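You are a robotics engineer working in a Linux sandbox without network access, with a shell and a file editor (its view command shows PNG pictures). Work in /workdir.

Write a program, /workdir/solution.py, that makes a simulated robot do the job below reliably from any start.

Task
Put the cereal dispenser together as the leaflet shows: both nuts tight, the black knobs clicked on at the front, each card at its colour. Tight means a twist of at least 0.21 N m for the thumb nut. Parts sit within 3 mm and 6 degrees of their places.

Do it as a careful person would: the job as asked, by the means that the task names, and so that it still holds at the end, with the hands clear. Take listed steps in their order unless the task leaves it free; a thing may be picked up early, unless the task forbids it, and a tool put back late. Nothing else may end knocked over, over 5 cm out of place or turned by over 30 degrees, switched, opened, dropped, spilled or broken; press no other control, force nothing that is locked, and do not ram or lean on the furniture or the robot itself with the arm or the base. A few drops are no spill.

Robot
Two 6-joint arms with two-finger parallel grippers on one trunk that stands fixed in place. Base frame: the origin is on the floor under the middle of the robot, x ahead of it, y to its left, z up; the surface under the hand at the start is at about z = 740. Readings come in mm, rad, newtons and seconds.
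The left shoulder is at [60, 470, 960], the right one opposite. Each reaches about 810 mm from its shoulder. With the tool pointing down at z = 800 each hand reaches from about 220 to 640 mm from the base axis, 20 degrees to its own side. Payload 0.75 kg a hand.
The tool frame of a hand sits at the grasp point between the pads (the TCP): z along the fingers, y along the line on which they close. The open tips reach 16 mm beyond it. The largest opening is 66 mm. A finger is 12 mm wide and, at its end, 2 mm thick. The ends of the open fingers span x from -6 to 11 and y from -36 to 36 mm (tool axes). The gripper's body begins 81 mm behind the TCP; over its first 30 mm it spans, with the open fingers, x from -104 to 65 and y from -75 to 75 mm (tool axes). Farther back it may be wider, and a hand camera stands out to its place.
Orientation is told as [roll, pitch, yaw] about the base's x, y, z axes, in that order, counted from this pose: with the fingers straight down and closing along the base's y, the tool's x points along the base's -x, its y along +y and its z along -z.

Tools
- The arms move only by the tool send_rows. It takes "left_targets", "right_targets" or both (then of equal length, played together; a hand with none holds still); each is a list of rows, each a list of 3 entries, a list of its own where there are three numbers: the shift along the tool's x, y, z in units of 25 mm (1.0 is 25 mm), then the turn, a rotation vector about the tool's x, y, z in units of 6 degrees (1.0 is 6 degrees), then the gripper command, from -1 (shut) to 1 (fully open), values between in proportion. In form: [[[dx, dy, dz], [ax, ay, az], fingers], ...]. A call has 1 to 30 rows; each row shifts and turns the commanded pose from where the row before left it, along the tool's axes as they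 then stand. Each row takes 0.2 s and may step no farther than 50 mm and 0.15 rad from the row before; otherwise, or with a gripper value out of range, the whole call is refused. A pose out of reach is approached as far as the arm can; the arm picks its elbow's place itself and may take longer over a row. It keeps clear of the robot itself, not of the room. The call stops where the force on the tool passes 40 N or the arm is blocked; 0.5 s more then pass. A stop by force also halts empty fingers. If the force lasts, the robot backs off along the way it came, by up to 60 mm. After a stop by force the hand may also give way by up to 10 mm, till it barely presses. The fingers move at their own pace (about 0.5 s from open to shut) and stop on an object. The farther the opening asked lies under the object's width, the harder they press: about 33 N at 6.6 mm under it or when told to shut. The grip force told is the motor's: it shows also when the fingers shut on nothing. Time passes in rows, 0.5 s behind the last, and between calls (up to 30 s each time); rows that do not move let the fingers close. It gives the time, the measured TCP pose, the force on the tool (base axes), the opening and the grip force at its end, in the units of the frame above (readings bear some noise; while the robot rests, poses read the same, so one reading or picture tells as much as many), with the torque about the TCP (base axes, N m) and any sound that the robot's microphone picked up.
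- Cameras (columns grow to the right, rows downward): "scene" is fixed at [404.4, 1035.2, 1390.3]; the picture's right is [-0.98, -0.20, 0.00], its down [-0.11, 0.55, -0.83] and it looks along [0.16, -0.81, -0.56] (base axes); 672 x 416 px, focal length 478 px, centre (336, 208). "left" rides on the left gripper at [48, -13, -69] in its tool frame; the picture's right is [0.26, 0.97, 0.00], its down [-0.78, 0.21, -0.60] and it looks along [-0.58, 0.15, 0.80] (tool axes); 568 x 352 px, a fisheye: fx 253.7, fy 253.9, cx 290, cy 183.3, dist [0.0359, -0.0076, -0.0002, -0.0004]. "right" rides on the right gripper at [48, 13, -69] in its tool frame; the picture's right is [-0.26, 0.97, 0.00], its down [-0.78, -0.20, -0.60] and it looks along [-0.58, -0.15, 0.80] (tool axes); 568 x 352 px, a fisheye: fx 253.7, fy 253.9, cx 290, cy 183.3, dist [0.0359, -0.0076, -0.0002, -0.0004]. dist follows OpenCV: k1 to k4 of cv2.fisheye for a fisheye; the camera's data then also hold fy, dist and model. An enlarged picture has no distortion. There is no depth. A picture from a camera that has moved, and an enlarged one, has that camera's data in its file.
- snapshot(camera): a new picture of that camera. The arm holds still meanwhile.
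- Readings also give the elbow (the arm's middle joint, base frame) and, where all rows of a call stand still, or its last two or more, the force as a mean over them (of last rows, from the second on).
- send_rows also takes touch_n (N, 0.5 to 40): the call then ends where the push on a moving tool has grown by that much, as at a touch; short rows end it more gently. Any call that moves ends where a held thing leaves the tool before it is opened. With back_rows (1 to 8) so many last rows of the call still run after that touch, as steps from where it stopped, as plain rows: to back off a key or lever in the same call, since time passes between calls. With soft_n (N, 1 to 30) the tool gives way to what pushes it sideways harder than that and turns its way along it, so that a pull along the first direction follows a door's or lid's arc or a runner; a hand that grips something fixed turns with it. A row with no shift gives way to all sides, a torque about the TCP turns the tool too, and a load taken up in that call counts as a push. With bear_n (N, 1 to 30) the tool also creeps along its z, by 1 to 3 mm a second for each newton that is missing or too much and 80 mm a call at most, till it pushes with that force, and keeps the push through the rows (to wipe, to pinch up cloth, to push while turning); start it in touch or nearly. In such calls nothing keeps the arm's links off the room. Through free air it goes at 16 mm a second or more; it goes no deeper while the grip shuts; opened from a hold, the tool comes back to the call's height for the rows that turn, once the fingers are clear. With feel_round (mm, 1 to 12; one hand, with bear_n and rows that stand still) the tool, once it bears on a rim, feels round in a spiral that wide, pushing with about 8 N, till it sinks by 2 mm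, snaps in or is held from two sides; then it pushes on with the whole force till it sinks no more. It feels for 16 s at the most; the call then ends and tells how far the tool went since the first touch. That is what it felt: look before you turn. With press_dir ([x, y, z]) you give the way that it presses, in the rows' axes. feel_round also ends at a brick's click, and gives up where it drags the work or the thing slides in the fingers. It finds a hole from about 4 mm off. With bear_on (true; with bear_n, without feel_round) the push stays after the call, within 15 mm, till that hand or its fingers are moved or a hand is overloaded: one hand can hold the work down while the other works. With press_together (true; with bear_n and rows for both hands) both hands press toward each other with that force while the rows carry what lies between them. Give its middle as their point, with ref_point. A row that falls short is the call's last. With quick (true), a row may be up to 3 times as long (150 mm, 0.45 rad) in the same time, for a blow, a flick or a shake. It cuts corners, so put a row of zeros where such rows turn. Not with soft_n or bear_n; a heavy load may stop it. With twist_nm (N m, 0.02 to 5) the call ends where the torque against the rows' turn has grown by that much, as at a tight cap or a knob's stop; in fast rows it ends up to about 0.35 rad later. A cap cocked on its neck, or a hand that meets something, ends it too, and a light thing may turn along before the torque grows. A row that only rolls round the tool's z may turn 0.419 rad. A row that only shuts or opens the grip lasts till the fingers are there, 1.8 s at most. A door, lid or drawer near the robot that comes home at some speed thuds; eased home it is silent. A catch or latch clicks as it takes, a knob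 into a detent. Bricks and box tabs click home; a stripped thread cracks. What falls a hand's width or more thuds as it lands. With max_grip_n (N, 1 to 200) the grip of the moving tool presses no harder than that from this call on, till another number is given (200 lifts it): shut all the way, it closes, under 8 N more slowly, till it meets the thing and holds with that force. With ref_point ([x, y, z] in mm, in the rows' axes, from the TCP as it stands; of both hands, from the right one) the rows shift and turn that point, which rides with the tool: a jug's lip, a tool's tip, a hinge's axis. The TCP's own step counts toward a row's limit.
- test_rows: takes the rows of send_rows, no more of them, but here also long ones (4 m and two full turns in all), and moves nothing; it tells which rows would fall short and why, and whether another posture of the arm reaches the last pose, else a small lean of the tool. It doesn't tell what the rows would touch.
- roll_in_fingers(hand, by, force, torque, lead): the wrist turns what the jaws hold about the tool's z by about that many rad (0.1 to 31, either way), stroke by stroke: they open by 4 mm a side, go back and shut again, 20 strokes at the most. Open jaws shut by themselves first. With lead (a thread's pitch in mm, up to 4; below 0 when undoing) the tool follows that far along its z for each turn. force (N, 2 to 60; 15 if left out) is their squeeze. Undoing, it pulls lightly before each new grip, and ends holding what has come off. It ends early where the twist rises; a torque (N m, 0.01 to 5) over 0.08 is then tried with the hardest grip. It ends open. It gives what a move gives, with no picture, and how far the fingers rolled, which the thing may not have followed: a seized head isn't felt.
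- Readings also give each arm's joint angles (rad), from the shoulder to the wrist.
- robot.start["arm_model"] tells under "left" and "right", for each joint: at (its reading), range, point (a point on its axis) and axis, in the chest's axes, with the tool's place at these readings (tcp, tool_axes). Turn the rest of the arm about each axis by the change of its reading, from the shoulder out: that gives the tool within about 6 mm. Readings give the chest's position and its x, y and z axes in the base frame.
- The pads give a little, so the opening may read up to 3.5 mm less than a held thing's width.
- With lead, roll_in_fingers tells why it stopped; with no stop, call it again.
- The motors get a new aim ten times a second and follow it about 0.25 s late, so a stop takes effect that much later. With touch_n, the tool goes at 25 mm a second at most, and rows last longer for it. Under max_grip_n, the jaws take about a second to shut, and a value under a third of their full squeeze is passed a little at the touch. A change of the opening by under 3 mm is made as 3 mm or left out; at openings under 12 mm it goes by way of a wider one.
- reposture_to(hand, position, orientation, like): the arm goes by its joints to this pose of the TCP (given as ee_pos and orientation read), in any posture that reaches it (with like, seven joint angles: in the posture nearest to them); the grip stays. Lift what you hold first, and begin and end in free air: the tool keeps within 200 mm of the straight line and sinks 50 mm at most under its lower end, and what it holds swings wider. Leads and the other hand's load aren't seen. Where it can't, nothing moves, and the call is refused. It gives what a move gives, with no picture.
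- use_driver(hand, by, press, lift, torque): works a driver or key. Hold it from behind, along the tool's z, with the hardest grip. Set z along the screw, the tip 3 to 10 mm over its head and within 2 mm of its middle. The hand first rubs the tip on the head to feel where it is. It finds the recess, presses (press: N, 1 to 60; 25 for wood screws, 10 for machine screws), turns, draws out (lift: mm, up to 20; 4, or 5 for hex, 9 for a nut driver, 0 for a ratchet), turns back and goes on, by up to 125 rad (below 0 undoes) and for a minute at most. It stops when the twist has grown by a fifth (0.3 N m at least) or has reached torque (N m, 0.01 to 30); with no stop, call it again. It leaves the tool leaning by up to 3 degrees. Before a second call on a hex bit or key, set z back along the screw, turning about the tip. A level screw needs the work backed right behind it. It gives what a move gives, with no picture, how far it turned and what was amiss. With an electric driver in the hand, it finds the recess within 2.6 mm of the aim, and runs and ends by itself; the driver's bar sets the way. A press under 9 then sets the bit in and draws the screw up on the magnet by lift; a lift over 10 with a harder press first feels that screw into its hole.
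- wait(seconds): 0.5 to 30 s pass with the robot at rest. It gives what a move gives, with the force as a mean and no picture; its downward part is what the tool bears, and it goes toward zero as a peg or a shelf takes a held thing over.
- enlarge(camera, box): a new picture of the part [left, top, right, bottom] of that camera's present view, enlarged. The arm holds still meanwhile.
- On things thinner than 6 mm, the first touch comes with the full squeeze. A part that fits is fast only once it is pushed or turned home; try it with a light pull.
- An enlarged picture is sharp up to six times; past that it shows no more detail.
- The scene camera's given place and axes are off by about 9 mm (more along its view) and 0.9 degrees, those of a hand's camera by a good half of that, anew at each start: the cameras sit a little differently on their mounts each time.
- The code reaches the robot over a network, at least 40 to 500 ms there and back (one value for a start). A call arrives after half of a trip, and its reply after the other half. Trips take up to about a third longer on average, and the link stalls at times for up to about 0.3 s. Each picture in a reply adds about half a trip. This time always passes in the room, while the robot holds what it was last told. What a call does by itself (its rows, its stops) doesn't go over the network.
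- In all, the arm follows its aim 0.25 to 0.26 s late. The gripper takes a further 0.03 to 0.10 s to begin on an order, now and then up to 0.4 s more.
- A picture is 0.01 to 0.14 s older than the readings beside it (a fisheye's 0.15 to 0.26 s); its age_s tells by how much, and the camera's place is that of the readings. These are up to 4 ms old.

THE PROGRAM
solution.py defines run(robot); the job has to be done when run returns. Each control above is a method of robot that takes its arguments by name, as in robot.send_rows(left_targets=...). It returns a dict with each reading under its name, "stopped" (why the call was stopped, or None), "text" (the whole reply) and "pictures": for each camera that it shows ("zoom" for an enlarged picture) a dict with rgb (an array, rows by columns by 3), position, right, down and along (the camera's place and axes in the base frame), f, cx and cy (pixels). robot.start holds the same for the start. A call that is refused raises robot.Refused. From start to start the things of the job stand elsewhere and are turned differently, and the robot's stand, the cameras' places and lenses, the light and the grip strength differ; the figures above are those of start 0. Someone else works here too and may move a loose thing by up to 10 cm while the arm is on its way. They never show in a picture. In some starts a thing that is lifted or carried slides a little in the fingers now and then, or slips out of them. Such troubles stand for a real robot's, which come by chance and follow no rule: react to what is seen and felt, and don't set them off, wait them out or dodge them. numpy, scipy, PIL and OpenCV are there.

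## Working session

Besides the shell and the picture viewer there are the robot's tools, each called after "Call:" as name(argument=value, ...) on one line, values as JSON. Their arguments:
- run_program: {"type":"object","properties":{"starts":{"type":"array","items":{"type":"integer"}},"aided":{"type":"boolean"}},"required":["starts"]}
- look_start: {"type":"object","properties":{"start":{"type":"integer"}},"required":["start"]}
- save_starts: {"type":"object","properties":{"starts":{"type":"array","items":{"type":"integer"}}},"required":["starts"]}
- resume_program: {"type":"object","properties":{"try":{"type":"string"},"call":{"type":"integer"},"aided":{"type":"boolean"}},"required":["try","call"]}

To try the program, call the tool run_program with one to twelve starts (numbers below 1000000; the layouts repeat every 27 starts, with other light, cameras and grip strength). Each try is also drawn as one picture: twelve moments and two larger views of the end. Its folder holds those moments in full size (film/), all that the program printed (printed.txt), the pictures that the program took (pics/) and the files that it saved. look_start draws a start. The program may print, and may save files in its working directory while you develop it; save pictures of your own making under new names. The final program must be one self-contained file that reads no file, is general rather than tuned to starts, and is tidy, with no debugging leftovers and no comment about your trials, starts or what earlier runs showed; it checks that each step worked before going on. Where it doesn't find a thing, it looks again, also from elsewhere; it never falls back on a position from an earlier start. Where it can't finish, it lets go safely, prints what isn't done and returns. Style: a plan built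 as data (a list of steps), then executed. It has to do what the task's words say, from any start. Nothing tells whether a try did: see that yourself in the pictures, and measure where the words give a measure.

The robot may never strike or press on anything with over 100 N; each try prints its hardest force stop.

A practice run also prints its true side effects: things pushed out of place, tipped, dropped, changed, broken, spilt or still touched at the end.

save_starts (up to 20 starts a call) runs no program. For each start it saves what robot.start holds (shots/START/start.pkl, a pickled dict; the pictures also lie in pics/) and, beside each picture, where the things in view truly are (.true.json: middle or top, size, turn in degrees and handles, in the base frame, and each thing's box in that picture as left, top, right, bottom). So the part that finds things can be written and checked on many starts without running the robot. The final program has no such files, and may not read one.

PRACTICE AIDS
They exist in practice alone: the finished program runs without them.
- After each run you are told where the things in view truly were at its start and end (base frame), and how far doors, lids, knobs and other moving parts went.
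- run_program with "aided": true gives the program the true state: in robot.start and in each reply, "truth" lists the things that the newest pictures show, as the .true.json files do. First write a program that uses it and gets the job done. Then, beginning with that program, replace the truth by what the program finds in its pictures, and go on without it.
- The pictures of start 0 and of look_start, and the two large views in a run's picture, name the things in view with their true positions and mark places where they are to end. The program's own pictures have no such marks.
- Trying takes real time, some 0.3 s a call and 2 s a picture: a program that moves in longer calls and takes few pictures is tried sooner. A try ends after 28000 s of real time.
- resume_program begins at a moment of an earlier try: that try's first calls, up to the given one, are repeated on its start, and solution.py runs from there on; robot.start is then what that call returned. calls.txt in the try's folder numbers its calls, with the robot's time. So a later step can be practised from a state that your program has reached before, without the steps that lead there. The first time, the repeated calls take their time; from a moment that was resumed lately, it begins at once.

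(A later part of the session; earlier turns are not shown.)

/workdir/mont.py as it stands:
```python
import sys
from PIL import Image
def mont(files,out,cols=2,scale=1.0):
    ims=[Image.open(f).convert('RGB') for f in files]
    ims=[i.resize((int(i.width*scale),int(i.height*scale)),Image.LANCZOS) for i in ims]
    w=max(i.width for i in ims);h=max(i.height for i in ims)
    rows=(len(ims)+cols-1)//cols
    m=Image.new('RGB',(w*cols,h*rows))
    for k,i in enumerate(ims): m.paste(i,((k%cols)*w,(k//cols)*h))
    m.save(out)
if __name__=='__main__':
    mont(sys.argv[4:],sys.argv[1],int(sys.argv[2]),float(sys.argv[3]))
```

View /tmp/a.png

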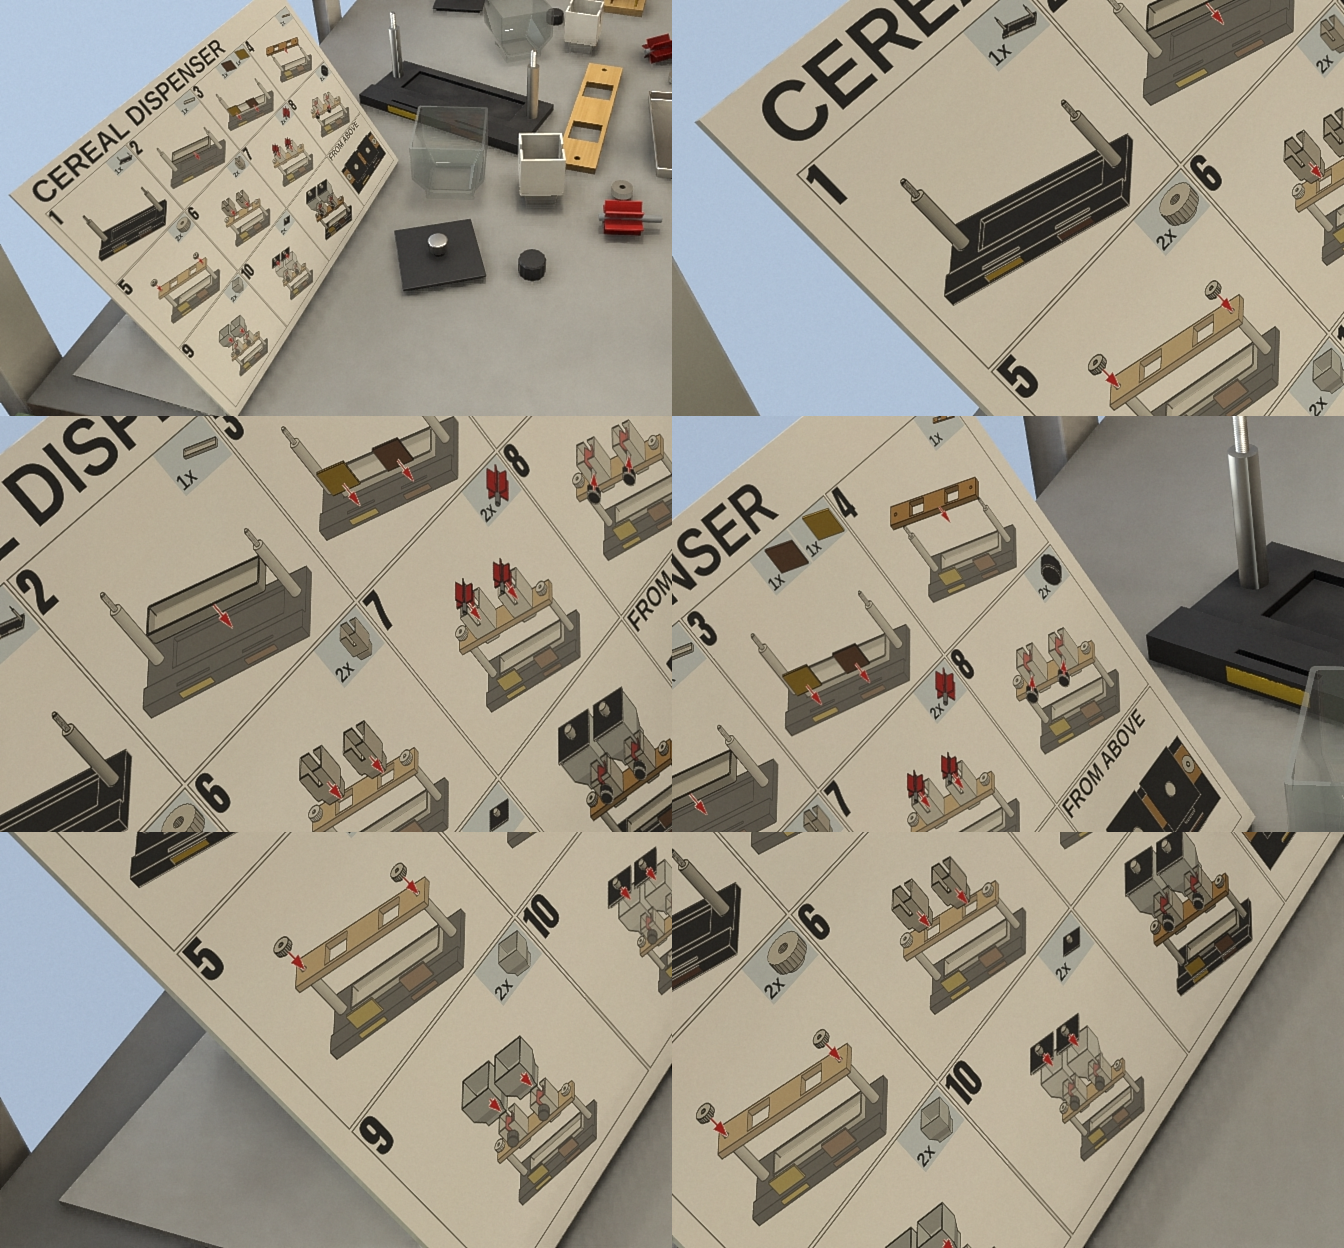

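View /tmp/b.png

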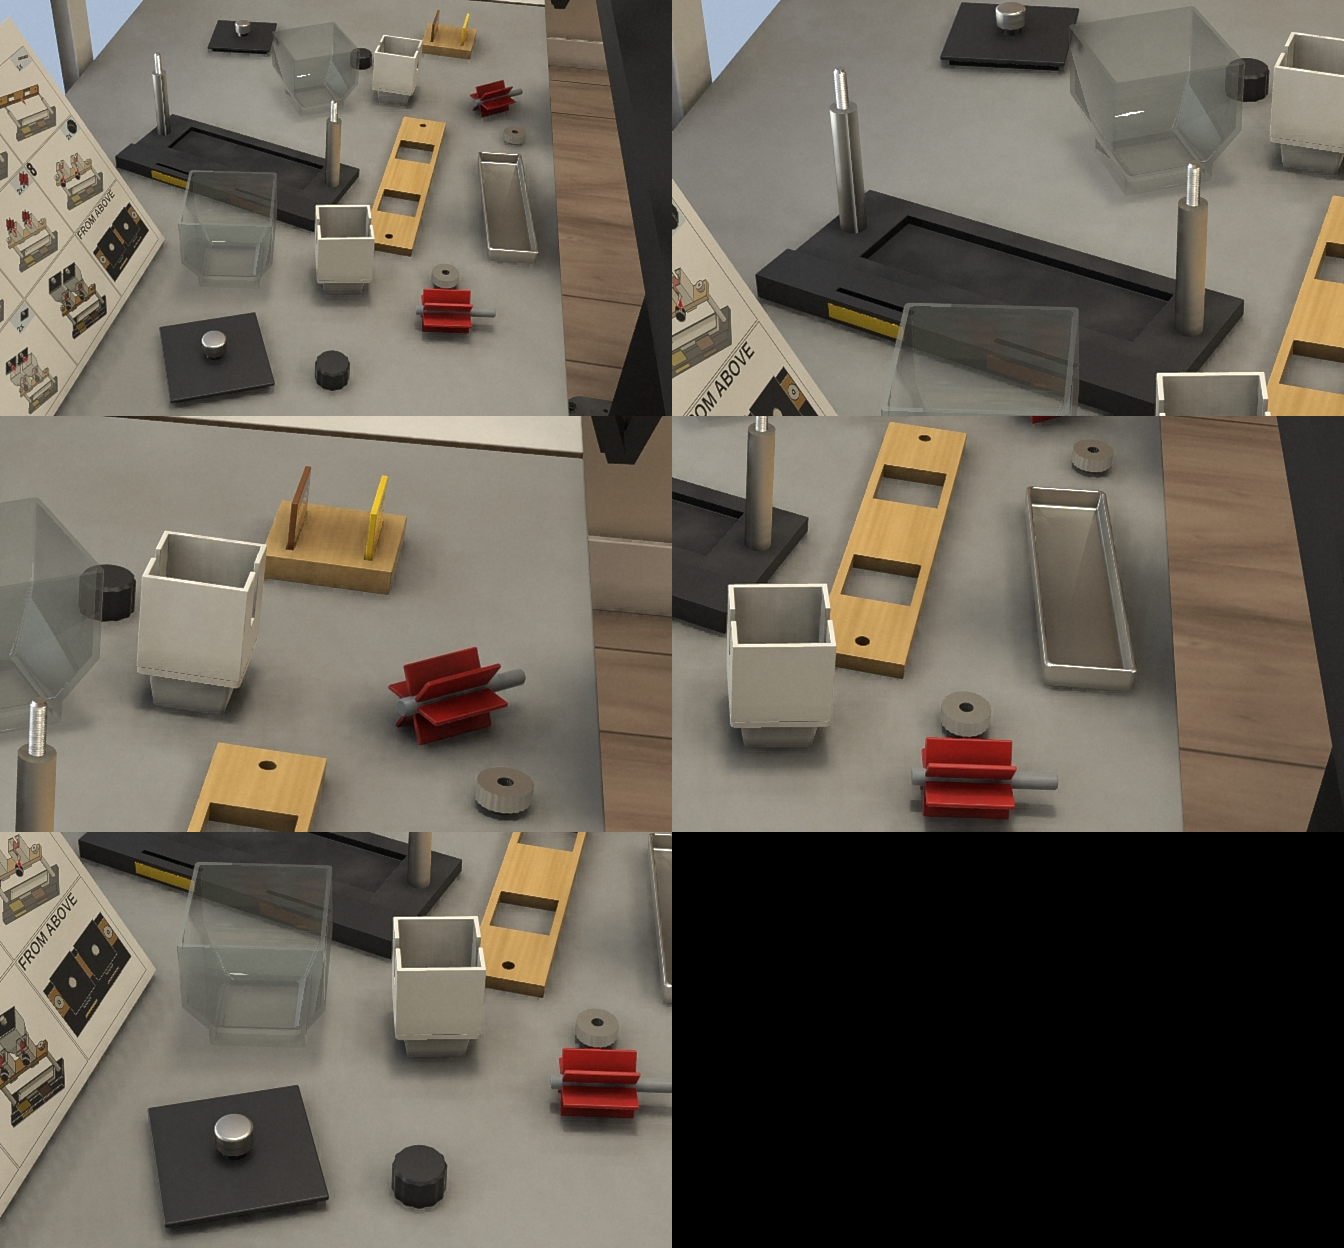

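```bash
cd /workdir; python3 mont.py /tmp/a.png 3 0.9 $(for i in 1 2 3 4 5 6 7 8 9 10 11 12; do echo shots/$i/pics/000_scene.png; done)
python3 - <<'EOF'
import json,pickle
for s in range(30):
    d=pickle.load(open(f'shots/{s}/start.pkl','rb'))
    th={}
    for c in('scene','left','right'):
        for t in json.load(open(f'shots/{s}/pics/000_{c}.true.json'))['things']:
            th[(t['name'],tuple(t['centre']))]=t
    st=[t for t in th.values() if t['name']=='cereal stand'][0]
    print(s,len(th),st['centre'],st['yaw'],st['size'],st['foot_top_z'],d['pictures']['scene']['position'],d['pictures']['scene']['f'],d['chest position'],d['left_ee_pos'],d['right_ee_pos'])
EOF
```

```text
0 16 [657.0, 136.0, 806.0] 164.0 [286.0, 130.0, 133.0] [740.0, 873.0] [ 404.4 1035.2 1390.3] 477.7 [-0.1, 0.1, 959.8] [313.1, 166.4, 1046.7] [285.4, -50.9, 959.3]
1 16 [535.0, -70.0, 806.0] -90.0 [286.0, 130.0, 133.0] [740.0, 873.0] [-290.9 -712.4 1761.8] 571.5 [-0.0, 0.0, 960.1] [336.4, 111.1, 1026.1] [357.5, -216.6, 1033.2]
2 16 [473.0, -111.0, 806.0] -91.0 [286.0, 130.0, 133.0] [740.0, 873.0] [ 179.5   11.5 1898.2] 554.9 [-0.0, -0.0, 959.8] [285.6, 52.4, 1075.0] [360.5, -292.9, 1078.7]
3 16 [621.0, -138.0, 806.0] 176.0 [286.0, 130.0, 133.0] [740.0, 873.0] [  87.7   99.5 1886.6] 412.4 [-0.1, -0.0, 959.8] [345.6, 78.1, 1041.5] [366.9, -200.3, 1000.4]
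4 16 [574.0, -85.0, 806.0] 1.0 [286.0, 130.0, 133.0] [740.0, 873.0] [-582.7 1027.8 1879.6] 571.5 [-0.1, -0.0, 960.1] [354.4, 4.4, 987.1] [362.3, -358.7, 1078.3]
5 16 [567.0, -26.0, 806.0] 24.0 [286.0, 130.0, 133.0] [740.0, 873.0] [-371.8  866.2 2247.1] 571.5 [-0.2, -0.1, 959.9] [345.6, 79.0, 1022.1] [260.3, -128.7, 1081.7]
6 16 [595.0, -125.0, 806.0] -28.0 [286.0, 130.0, 133.0] [740.0, 873.0] [ 153.8 -148.7 1902.6] 543.1 [0.2, 0.0, 960.0] [351.5, 35.3, 958.6] [339.0, -246.0, 1082.7]
7 16 [486.0, 124.0, 806.0] -87.0 [286.0, 130.0, 133.0] [740.0, 873.0] [  48.8  307.9 2185.5] 571.5 [0.1, 0.1, 960.2] [351.3, 227.5, 1034.2] [335.1, -114.9, 1012.4]
8 16 [573.0, -50.0, 806.0] -86.0 [286.0, 130.0, 133.0] [740.0, 873.0] [ 250.2  224.8 1913.1] 380.2 [-0.1, -0.1, 960.1] [334.9, 114.9, 1021.1] [348.8, -230.6, 1056.9]
9 16 [622.0, -99.0, 806.0] -178.0 [286.0, 130.0, 133.0] [740.0, 873.0] [ 166.5 -471.9 2160.2] 518.6 [0.1, -0.0, 960.0] [275.6, 91.1, 1075.4] [327.5, -135.1, 992.9]
10 16 [605.0, -141.0, 806.0] -26.0 [286.0, 130.0, 133.0] [740.0, 873.0] [ 216.5  435.5 1675.4] 418.9 [-0.0, 0.0, 959.9] [353.2, 22.4, 957.0] [371.5, -272.5, 1088.0]
11 16 [644.0, -172.0, 806.0] -22.0 [286.0, 130.0, 133.0] [740.0, 873.0] [ 229.9 -239.8 1891.5] 571.5 [0.1, -0.0, 960.1] [349.0, 56.9, 999.2] [379.6, -373.2, 1046.5]
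12 16 [478.0, -21.0, 806.0] -88.0 [286.0, 130.0, 133.0] [740.0, 873.0] [ 221.4  130.  1891.9] 433.3 [-0.0, -0.0, 960.1] [285.8, 51.4, 1074.7] [413.6, -278.3, 1039.7]
13 16 [647.0, -92.0, 806.0] -7.0 [286.0, 130.0, 133.0] [740.0, 873.0] [ 143.  -203.2 1840.3] 427.9 [-0.1, 0.1, 960.0] [279.2, 79.6, 1048.9] [372.7, -189.7, 999.5]
14 16 [607.0, -53.0, 806.0] -87.0 [286.0, 130.0, 133.0] [740.0, 873.0] [ 132.8  148.3 2236.1] 571.5 [-0.1, 0.0, 960.1] [343.6, 83.9, 1017.2] [316.2, -159.7, 1085.2]
15 16 [632.0, -151.0, 806.0] 11.0 [286.0, 130.0, 133.0] [740.0, 873.0] [ 174.2  355.9 1753. ] 435.3 [-0.0, -0.0, 959.9] [348.8, 60.4, 1020.5] [427.2, -321.0, 1046.3]
16 16 [485.0, 80.0, 806.0] -90.0 [286.0, 130.0, 133.0] [740.0, 873.0] [ -19.6   65.8 2214.6] 571.5 [0.1, 0.0, 960.1] [360.9, 211.6, 1033.1] [378.4, -176.1, 981.1]
17 16 [485.0, 80.0, 806.0] -90.0 [286.0, 130.0, 133.0] [740.0, 873.0] [ 162.8   21.5 1915.6] 521.3 [0.2, -0.2, 960.0] [409.5, 312.6, 1048.0] [350.0, -47.8, 957.1]
18 16 [589.0, -166.0, 806.0] 155.0 [286.0, 130.0, 133.0] [740.0, 873.0] [ 325.6  726.4 1509.1] 448.7 [0.0, 0.1, 960.0] [351.8, 40.4, 1003.1] [323.7, -264.5, 1048.2]
19 16 [580.0, 40.0, 806.0] 176.0 [286.0, 130.0, 133.0] [740.0, 873.0] [  28.8 -117.4 2224.5] 548.7 [0.1, -0.1, 960.0] [322.5, 146.9, 1042.4] [325.2, -139.7, 1003.4]
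20 16 [649.0, -175.0, 806.0] -37.0 [286.0, 130.0, 133.0] [740.0, 873.0] [  86.3   41.3 2173.2] 571.5 [0.0, 0.2, 960.0] [353.2, 22.1, 957.6] [326.9, -299.1, 999.1]
21 16 [613.0, -130.0, 806.0] 9.0 [286.0, 130.0, 133.0] [740.0, 873.0] [ 127.5   17.9 1876.8] 571.5 [0.1, -0.0, 960.1] [349.3, 55.6, 958.0] [393.9, -316.3, 1032.0]
22 16 [629.0, -75.0, 806.0] -34.0 [286.0, 130.0, 133.0] [740.0, 873.0] [  97.9 1053.7 1554.9] 571.5 [-0.1, 0.1, 959.9] [339.9, 101.2, 1026.6] [437.6, -279.2, 999.9]
23 16 [579.0, -24.0, 806.0] 26.0 [286.0, 130.0, 133.0] [740.0, 873.0] [ -12.3 -178.7 2181.1] 571.5 [0.1, -0.0, 959.9] [343.3, 88.6, 1012.6] [366.1, -201.3, 997.3]
24 16 [524.0, -80.0, 806.0] -89.0 [286.0, 130.0, 133.0] [740.0, 873.0] [  79.3 -350.5 2190.6] 571.5 [0.1, 0.2, 960.0] [343.3, 88.3, 1038.5] [342.8, -239.8, 1053.3]
25 16 [476.0, -27.0, 806.0] -92.0 [286.0, 130.0, 133.0] [740.0, 873.0] [ 100.1  171.6 1900.9] 375.3 [-0.1, 0.1, 960.2] [327.6, 134.9, 1004.2] [336.2, -111.0, 1031.4]
26 16 [566.0, -74.0, 806.0] 89.0 [286.0, 130.0, 133.0] [740.0, 873.0] [  61.4 -280.7 2214.3] 571.5 [0.1, -0.1, 960.1] [340.2, 96.7, 1002.6] [389.1, -210.2, 1013.0]
27 16 [657.0, 136.0, 806.0] 164.0 [286.0, 130.0, 133.0] [740.0, 873.0] [ 249.9  468.2 1843. ] 503.2 [-0.1, 0.2, 959.9] [364.2, 206.7, 1046.3] [341.2, -94.3, 986.6]
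28 16 [535.0, -70.0, 806.0] -90.0 [286.0, 130.0, 133.0] [740.0, 873.0] [ 7.0000e-01 -1.2710e+02  2.1514e+03] 571.5 [0.0, 0.1, 959.8] [343.0, 89.4, 1022.7] [357.5, -216.5, 1008.1]
29 16 [473.0, -111.0, 806.0] -91.0 [286.0, 130.0, 133.0] [740.0, 873.0] [-477.6 1099.4 1905.4] 571.5 [-0.1, 0.1, 960.0] [351.9, 36.6, 957.6] [365.3, -341.0, 1044.7]
```

View /tmp/a.png

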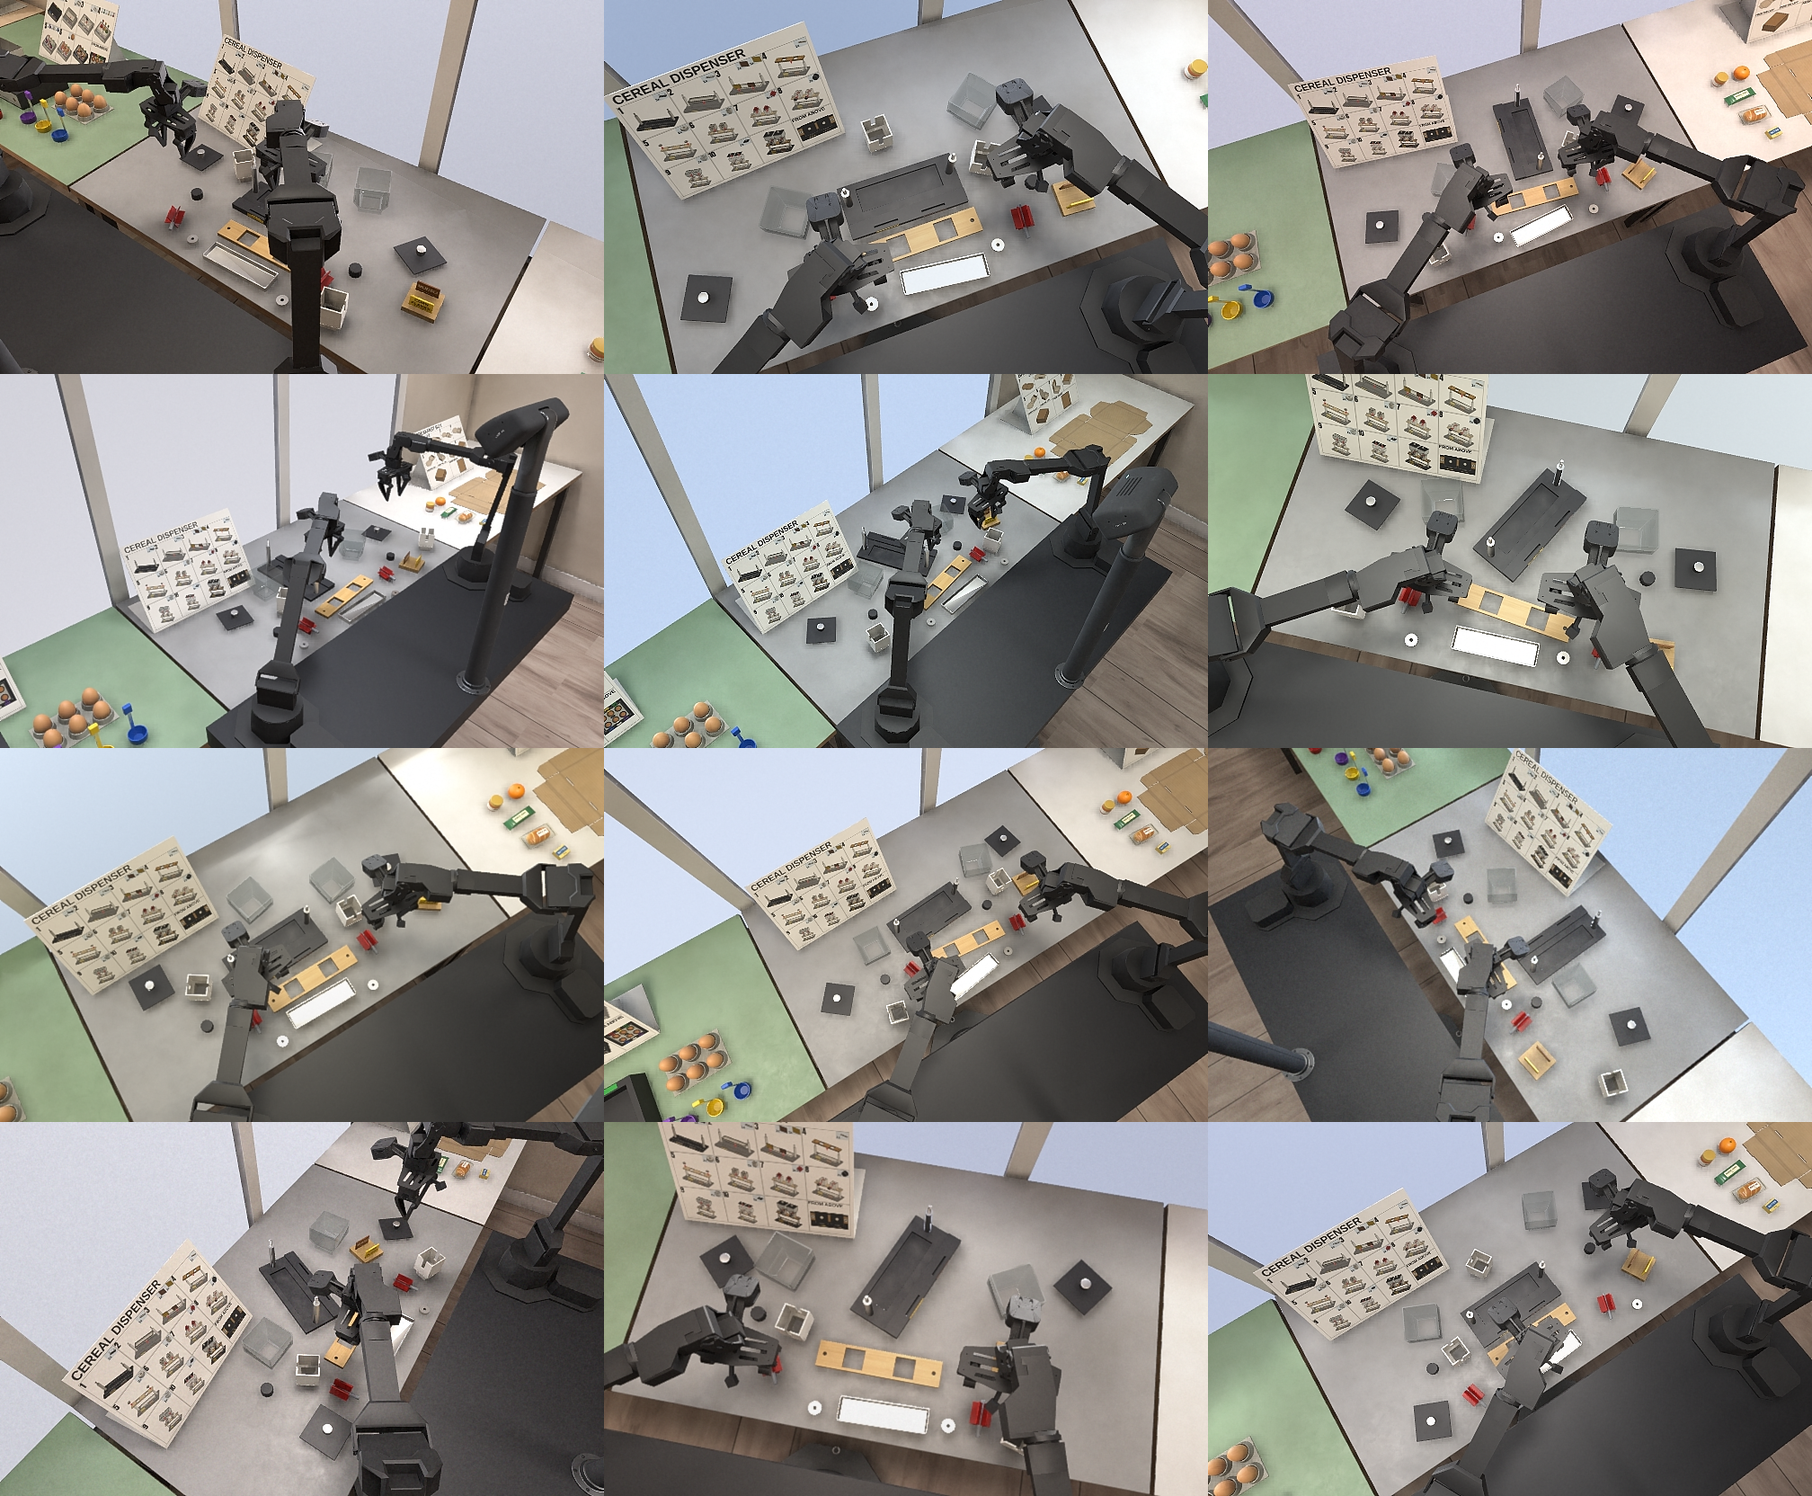

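```bash
cd /workdir; cat > lay.py <<'EOF'
import json,pickle,numpy as np,cv2,os
def layout(s):
    th={}
    for ss in (s,s+27,s+54):
      if os.path.exists(f'shots/{ss}'):
        for c in('scene','left','right'):
            for t in json.load(open(f'shots/{ss}/pics/000_{c}.true.json'))['things']:
                th[(t['name'],tuple(t['centre']))]=t
    return list(th.values())
if __name__=='__main__':
  ims=[]
  for s in range(27):
    im=np.full((280,480,3),255,np.uint8)
    P=lambda x,y:(int(240-y*0.38),int(280-(x-180)*0.38))
    for t in layout(s):
        c=np.array(t['centre'][:2]);a=np.radians(t['yaw']);u=np.array([np.cos(a),np.sin(a)]);v=np.array([-u[1],u[0]])
        sx,sy,sz=t['size']
        if t['tilt']>45: sy=sz
        pts=[P(*(c+i*u*sx/2+j*v*sy/2)) for i,j in((1,1),(1,-1),(-1,-1),(-1,1))]
        col={'cereal stand':(0,0,0),'paddle wheel':(0,0,255),'cereal hopper':(255,128,0),'hopper lid':(80,80,80),'wheel knob':(255,0,255),'name card':(0,180,180),'cereal chute':(0,160,0)}.get(t['name'],(0,100,200))
        cv2.polylines(im,[np.array(pts)],True,col,1)
        if t['name'] in('cereal stand','cereal chute','paddle wheel'): cv2.line(im,P(*c),P(*(c-v*sy*0.7)),col,2)
    cv2.putText(im,f'{s} n={len(layout(s))}',(5,20),0,0.6,(0,0,0))
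    for sg in(1,-1):
        cv2.circle(im,P(60,470*sg),int(650*.38),(200,200,200))
    cv2.rectangle(im,(0,0),(479,279),(0,0,0))
    ims.append(im)
  ims.append(ims[0]*0)
  cv2.imwrite('/tmp/a.png',np.vstack([np.hstack(ims[i*4:i*4+4]) for i in range(7)]))
  import collections
  S=collections.defaultdict(set)
  for s in range(27):
    for t in layout(s): S[t['name']].add((tuple(t['size']),t['tilt'],tuple(t['foot_top_z'])))
  for k,v in S.items(): print(k,v)
EOF
python3 lay.py
```

```text
cereal stand {((286.0, 130.0, 133.0), 0, (740.0, 873.0))}
crumb pan {((200.0, 56.0, 18.0), 0, (740.0, 758.0))}
bridge board {((282.0, 59.0, 12.0), 0, (740.0, 752.0))}
cereal chute {((58.0, 58.0, 84.0), 0, (740.0, 824.0))}
paddle wheel {((45.0, 40.0, 81.0), 90, (740.0, 780.0))}
cereal hopper {((96.0, 96.0, 98.0), 0, (740.0, 838.0))}
hopper lid {((100.0, 100.0, 32.0), 0, (740.0, 772.0))}
name card {((56.0, 4.0, 42.0), 0, (745.0, 787.0))}
thumb nut {((29.0, 29.0, 15.0), 0, (740.0, 755.0))}
wheel knob {((33.0, 33.0, 22.0), 0, (740.0, 762.0))}
```

View /tmp/a.png

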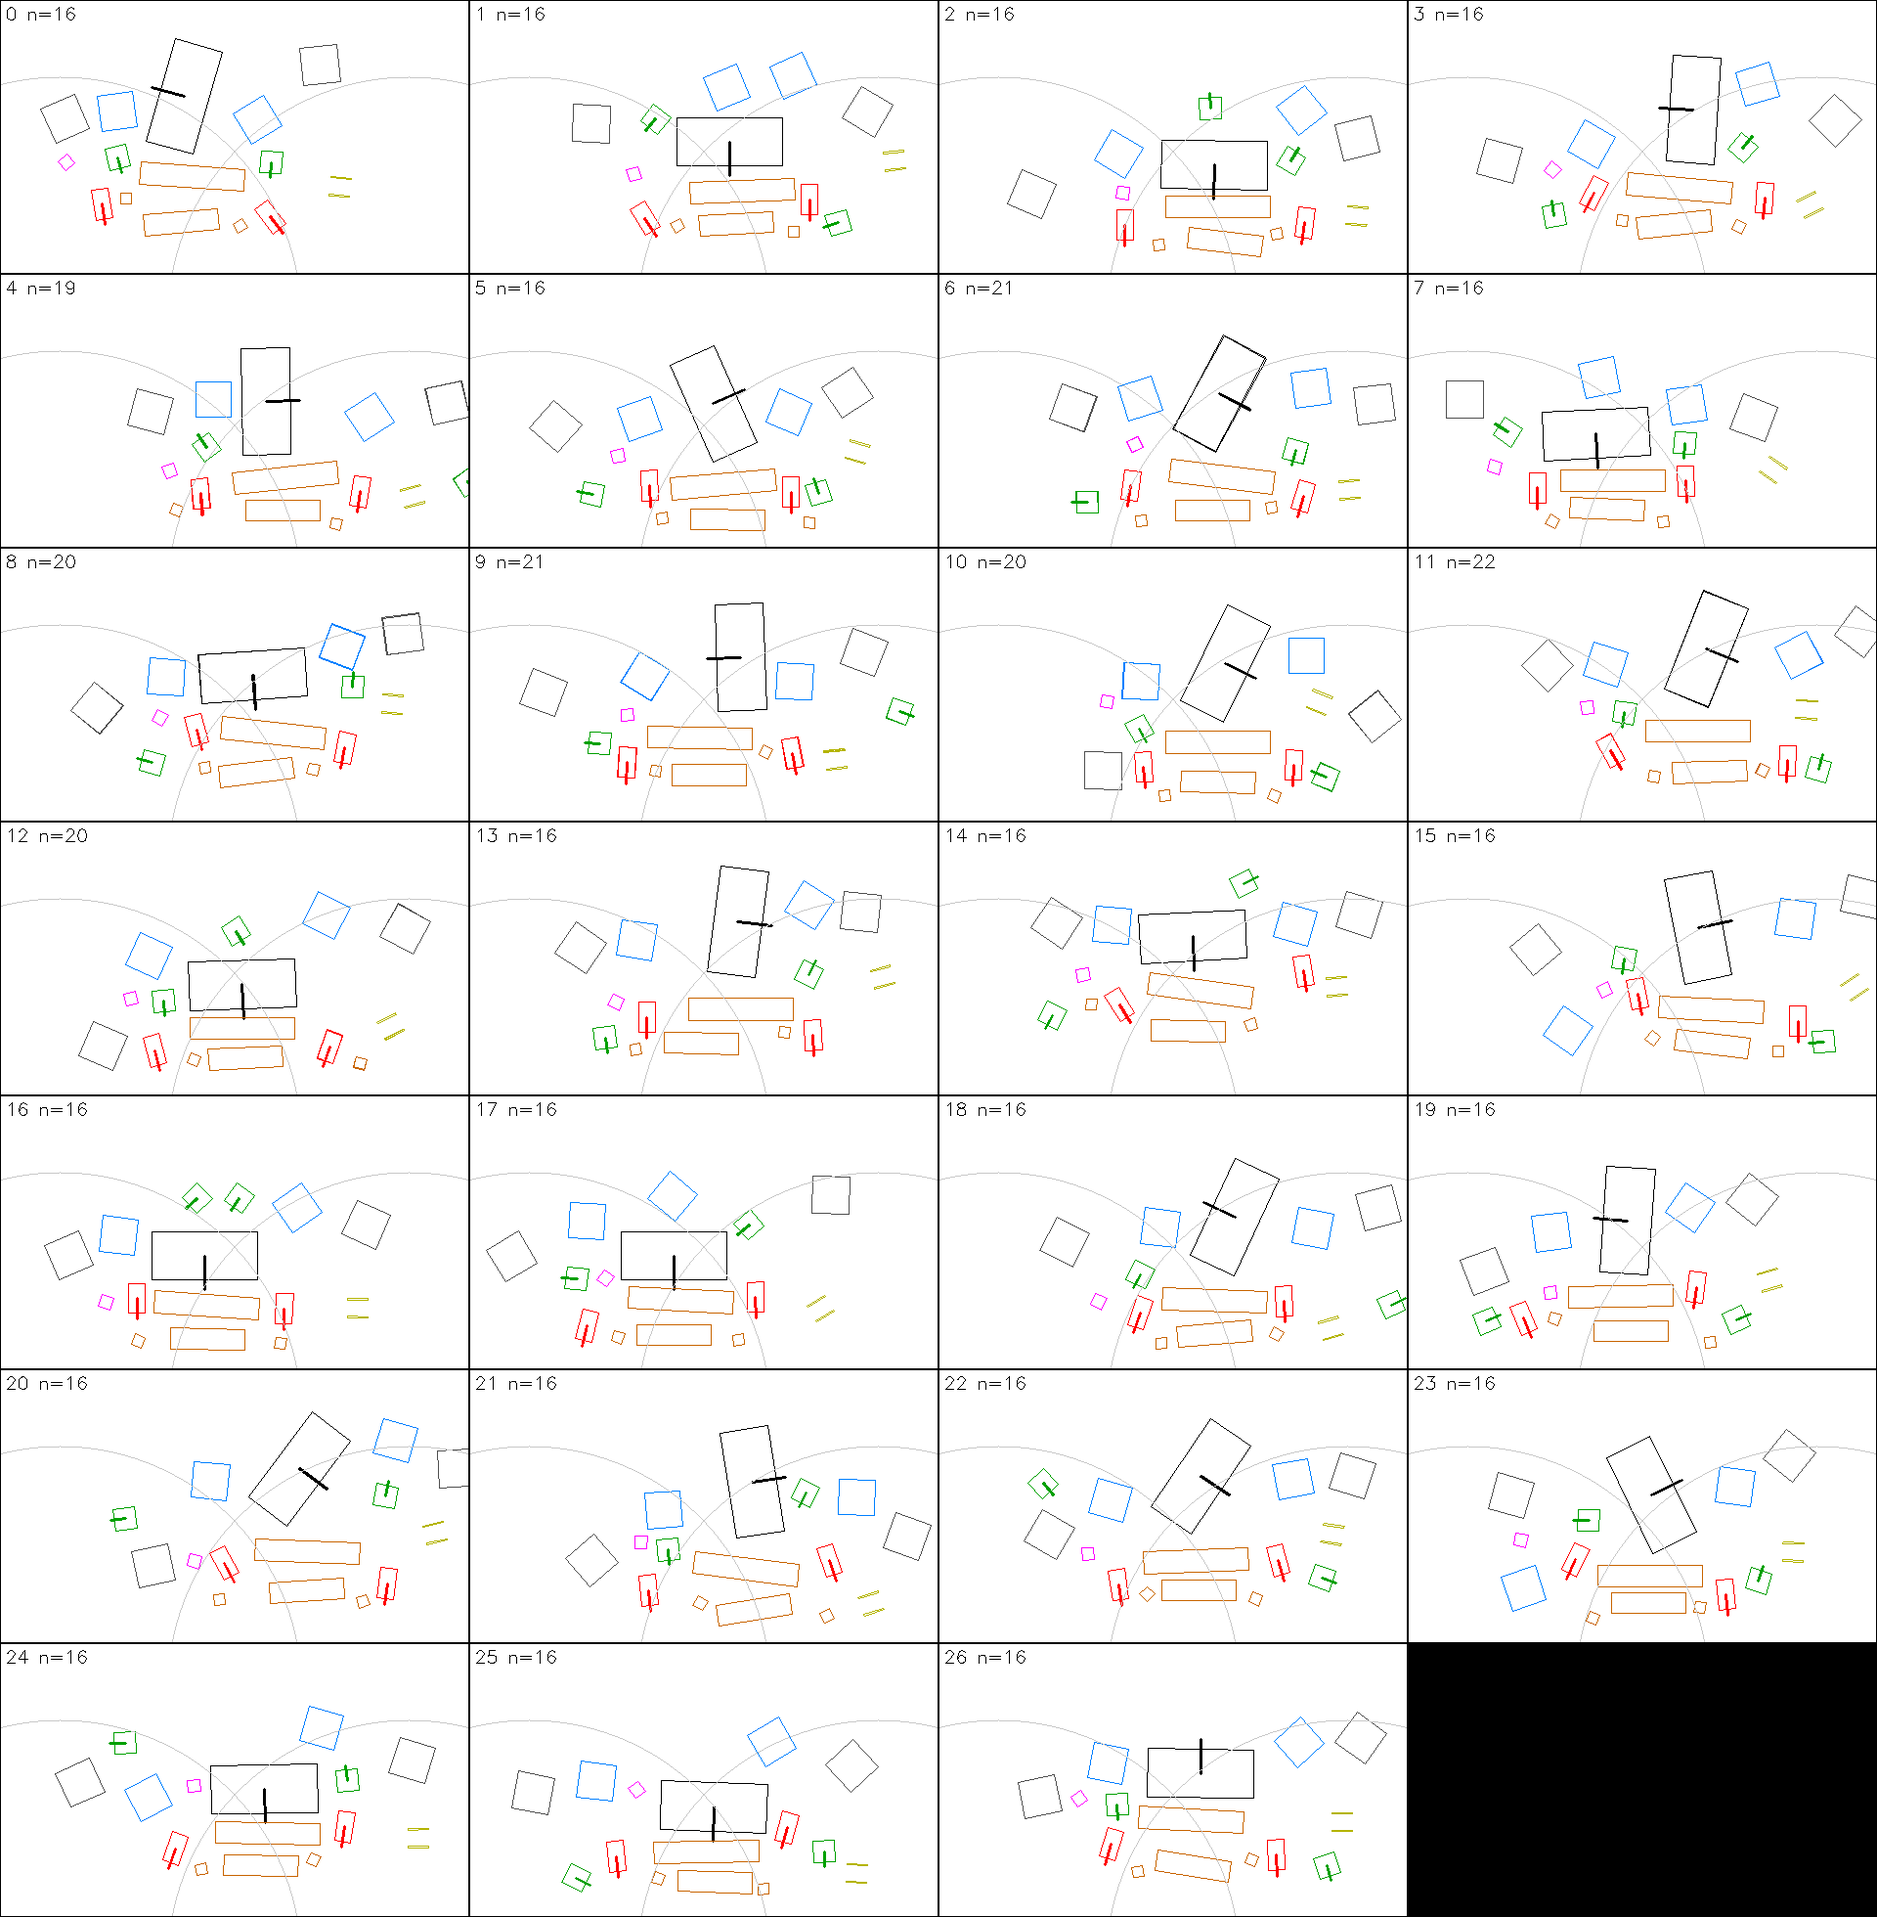

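```bash
cd /workdir; cat > solution.py <<'EOF'
import time,os,sys
import numpy as np
def run(robot):
    print(os.getcwd(), os.cpu_count(), sys.version, os.path.exists('/workdir/lay.py'))
    def show(r,t0):
        print('wall %.2f'%(time.time()-t0), list(r['pictures']) if 'pictures' in r else None, r['time'], r['stopped'], r['left_ee_pos'], r['left_orientation'], r['left_ft_force'], r['left_torque'], r['left_joint angles'])
    t=time.time(); r=robot.send_rows(left_targets=[[[0,0,0],[0,0,0],1]]*2); show(r,t); print(r['text']); print(list(r))
    for k in range(3):
        t=time.time(); r=robot.send_rows(left_targets=[[[0,0,0],[0,0,0],1]]*2); show(r,t)
    t=time.time(); r=robot.send_rows(left_targets=[[[-1,1,0.5],[0,0,0],1]]*6); show(r,t)
    t=time.time(); r=robot.wait(seconds=1); show(r,t)
    for k in range(3):
        t=time.time(); r=robot.send_rows(left_targets=[[[0,0,0],[0,0,0],1]]*2); show(r,t)
    for d in ([-.04,0,0],[0,.04,0],[0,0,-.04],[.04,0,0],[0,-.04,0],[0,0,.04]):
      print(d)
      for k in range(8):
        t=time.time(); r=robot.send_rows(left_targets=[[d,[0,0,0],1]]); show(r,t)
    t=time.time(); r=robot.snapshot(camera='left'); print(time.time()-t, r['text'], list(r))
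    t=time.time(); r=robot.enlarge(camera='left',box=[200,100,400,250]); print(time.time()-t, r['text'], {k:(v if k!='rgb' else v.shape) for k,v in r['pictures']['zoom'].items()})
    t=time.time(); r=robot.enlarge(camera='left',box=[0,0,568,352]); print(time.time()-t, r['text'], {k:(v if k!='rgb' else v.shape) for k,v in r['pictures']['zoom'].items()})
    t=time.time(); r=robot.enlarge(camera='left',box=[20,20,120,82]); print(time.time()-t, r['text'], {k:(v if k!='rgb' else v.shape) for k,v in r['pictures']['zoom'].items()})
    t=time.time(); r=robot.test_rows(left_targets=[[[-20,0,0],[0,0,0],1]]); print(time.time()-t, r)
    t=time.time(); r=robot.send_rows(left_targets=[[[0,0,0],[0,0,1],1]]*15+[[[0,0,0],[0,0,-1],1]]*15); show(r,t)
    t=time.time(); r=robot.wait(seconds=20); show(r,t)
EOF
```

```text
(no output)
```

Call:
run_program(starts=[0])

```text
start 0: the program ran to its end; ended at 79 s after 64 calls; force stops 0; side effects: none; picture: runs/004_start0/film.png
truly, at the start (base frame, mm): cereal stand middle [657.0, 136.0, 806.0], turned 164.0 degrees; crumb pan middle [319.0, 144.0, 749.0], turned -85.0 degrees; bridge board middle [441.0, 114.0, 746.0], turned -94.0 degrees; cereal chute middle [493.0, 314.0, 782.0], turned -77.0 degrees; paddle wheel middle [368.0, 357.0, 760.0], turned -81.0 degrees; cereal hopper middle [617.0, 316.0, 789.0], turned -171.0 degrees; hopper lid middle [597.0, 456.0, 756.0], turned 24.0 degrees; cereal chute middle [480.0, -99.0, 782.0], turned -95.0 degrees; paddle wheel middle [333.0, -96.0, 760.0], turned -52.0 degrees; cereal hopper middle [594.0, -62.0, 789.0], turned 121.0 degrees; hopper lid middle [742.0, -230.0, 756.0], turned 96.0 degrees; name card middle [390.0, -282.0, 766.0], turned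 -95.0 degrees; name card middle [438.0, -286.0, 766.0], turned -95.0 degrees; thumb nut middle [382.0, 292.0, 747.0], turned -89.0 degrees; wheel knob middle [480.0, 453.0, 751.0], turned 130.0 degrees; thumb nut middle [309.0, -15.0, 747.0], turned -59.0 degrees
truly, at the end (base frame, mm): cereal stand middle [657.0, 136.0, 806.0], turned 164.0 degrees; crumb pan middle [319.0, 144.0, 749.0], turned -85.0 degrees; bridge board middle [441.0, 114.0, 746.0], turned -94.0 degrees; cereal chute middle [493.0, 314.0, 782.0], turned -77.0 degrees; paddle wheel middle [368.0, 357.0, 760.0], turned -81.0 degrees; cereal hopper middle [617.0, 316.0, 789.0], turned -171.0 degrees; hopper lid middle [597.0, 456.0, 756.0], turned 24.0 degrees; cereal chute middle [480.0, -99.0, 782.0], turned -95.0 degrees; paddle wheel middle [333.0, -96.0, 760.0], turned -52.0 degrees; cereal hopper middle [594.0, -62.0, 789.0], turned 121.0 degrees; hopper lid middle [742.0, -230.0, 756.0], turned 96.0 degrees; name card middle [390.0, -282.0, 766.0], turned -95.0 degrees; thumb nut middle [382.0, 292.0, 747.0], turned -89.0 degrees; wheel knob middle [480.0, 453.0, 751.0], turned 130.0 degrees; thumb nut middle [309.0, -15.0, 747.0], turned -59.0 degrees; wheel knob middle [543.0, -188.0, 751.0], turned 91.0 degrees
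 -3.4, 3.2] [0.16, 0.29, -0.05] [0.361, 0.288, 0.0, 1.482, 0.002, 1.398, 0.36]
wall 0.50 [] 47.2 None [463.6, 316.8, 971.6] [0.005, 0.021, 0.0] [9.6, -3.5, 3.3] [0.17, 0.3, -0.05] [0.361, 0.288, 0.0, 1.484, 0.002, 1.395, 0.36]
wall 0.53 [] 48.0 None [463.6, 316.8, 971.6] [0.005, 0.021, 0.0] [8.8, -1.7, 2.4] [0.19, 0.31, -0.02] [0.361, 0.288, 0.0, 1.484, 0.002, 1.395, 0.36]
wall 0.51 [] 48.9 None [464.0, 316.8, 971.2] [0.005, 0.019, 0.0] [9.5, -1.8, 1.9] [0.17, 0.27, -0.04] [0.361, 0.288, 0.0, 1.484, 0.002, 1.391, 0.36]
wall 0.49 [] 49.7 None [464.0, 316.9, 970.2] [0.005, 0.019, 0.0] [9.6, -3.0, 3.2] [0.19, 0.27, -0.03] [0.361, 0.288, 0.0, 1.487, 0.002, 1.388, 0.36]
wall 0.50 [] 50.5 None [463.8, 316.9, 969.3] [0.005, 0.019, 0.0] [8.8, -3.2, 2.9] [0.2, 0.28, -0.03] [0.361, 0.288, 0.0, 1.491, 0.002, 1.384, 0.36]
0.7608153820037842 taken ['stopped', 'text', 'taken', 'pictures']
0.6071395874023438 2.61 times; it has an f, cx and cy of its own {'position': array([ 417.3,  303.8, 1039.9]), 'right': array([-0.2549,  0.9669,  0.01  ]), 'down': array([0.7873, 0.2016, 0.5826]), 'along': array([ 0.5613,  0.1563, -0.8127]), 'f': 662.1, 'cx': 252.6, 'cy': 308.8, 'age_s': 0.21, 'rgb': (568, 568, 3)}
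0.6682031154632568 0.52 times; it has an f, cx and cy of its own {'position': array([ 417.3,  303.8, 1039.9]), 'right': array([-0.2549,  0.9669,  0.01  ]), 'down': array([0.7873, 0.2016, 0.5826]), 'along': array([ 0.5613,  0.1563, -0.8127]), 'f': 132.4, 'cx': 283.8, 'cy': 283.8, 'age_s': 0.2, 'rgb': (568, 568, 3)}
0.5628490447998047 1.35 times; it has an f, cx and cy of its own {'position': array([ 417.3,  303.8, 1039.9]), 'right': array([-0.2549,  0.9669,  0.01  ]), 'down': array([0.7873, 0.2016, 0.5826]), 'along': array([ 0.5613,  0.1563, -0.8127]), 'f': 343.7, 'cx': 736.9, 'cy': 736.9, 'age_s': 0.203, 'rgb': (568, 568, 3)}
0.19068193435668945 {'stopped': None, 'text': 'left hand would fall short: row 1 (row 1: the arm is stretched; short by 358.0 mm and 0.0 rad; no clear posture reaches the last pose from here)', 'left hand would fall short': 'row 1 (row 1: the arm is stretched; short by 358.0 mm and 0.0 rad; no clear posture reaches the last pose from here)', 'pictures': {}}
wall 3.97 [] 58.0 None [463.2, 317.3, 967.1] [0.007, 0.019, -0.004] [3.2, -0.4, 0.3] [0.12, 0.1, -0.08] [0.361, 0.288, 0.0, 1.497, 0.0, 1.377, 0.358]
wall 10.95 [] 78.6 None [463.2, 317.3, 967.1] [0.007, 0.019, -0.002] [5.2, -1.6, -0.3] [0.1, 0.12, -0.01] [0.361, 0.288, 0.0, 1.497, 0.0, 1.377, 0.36]
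```

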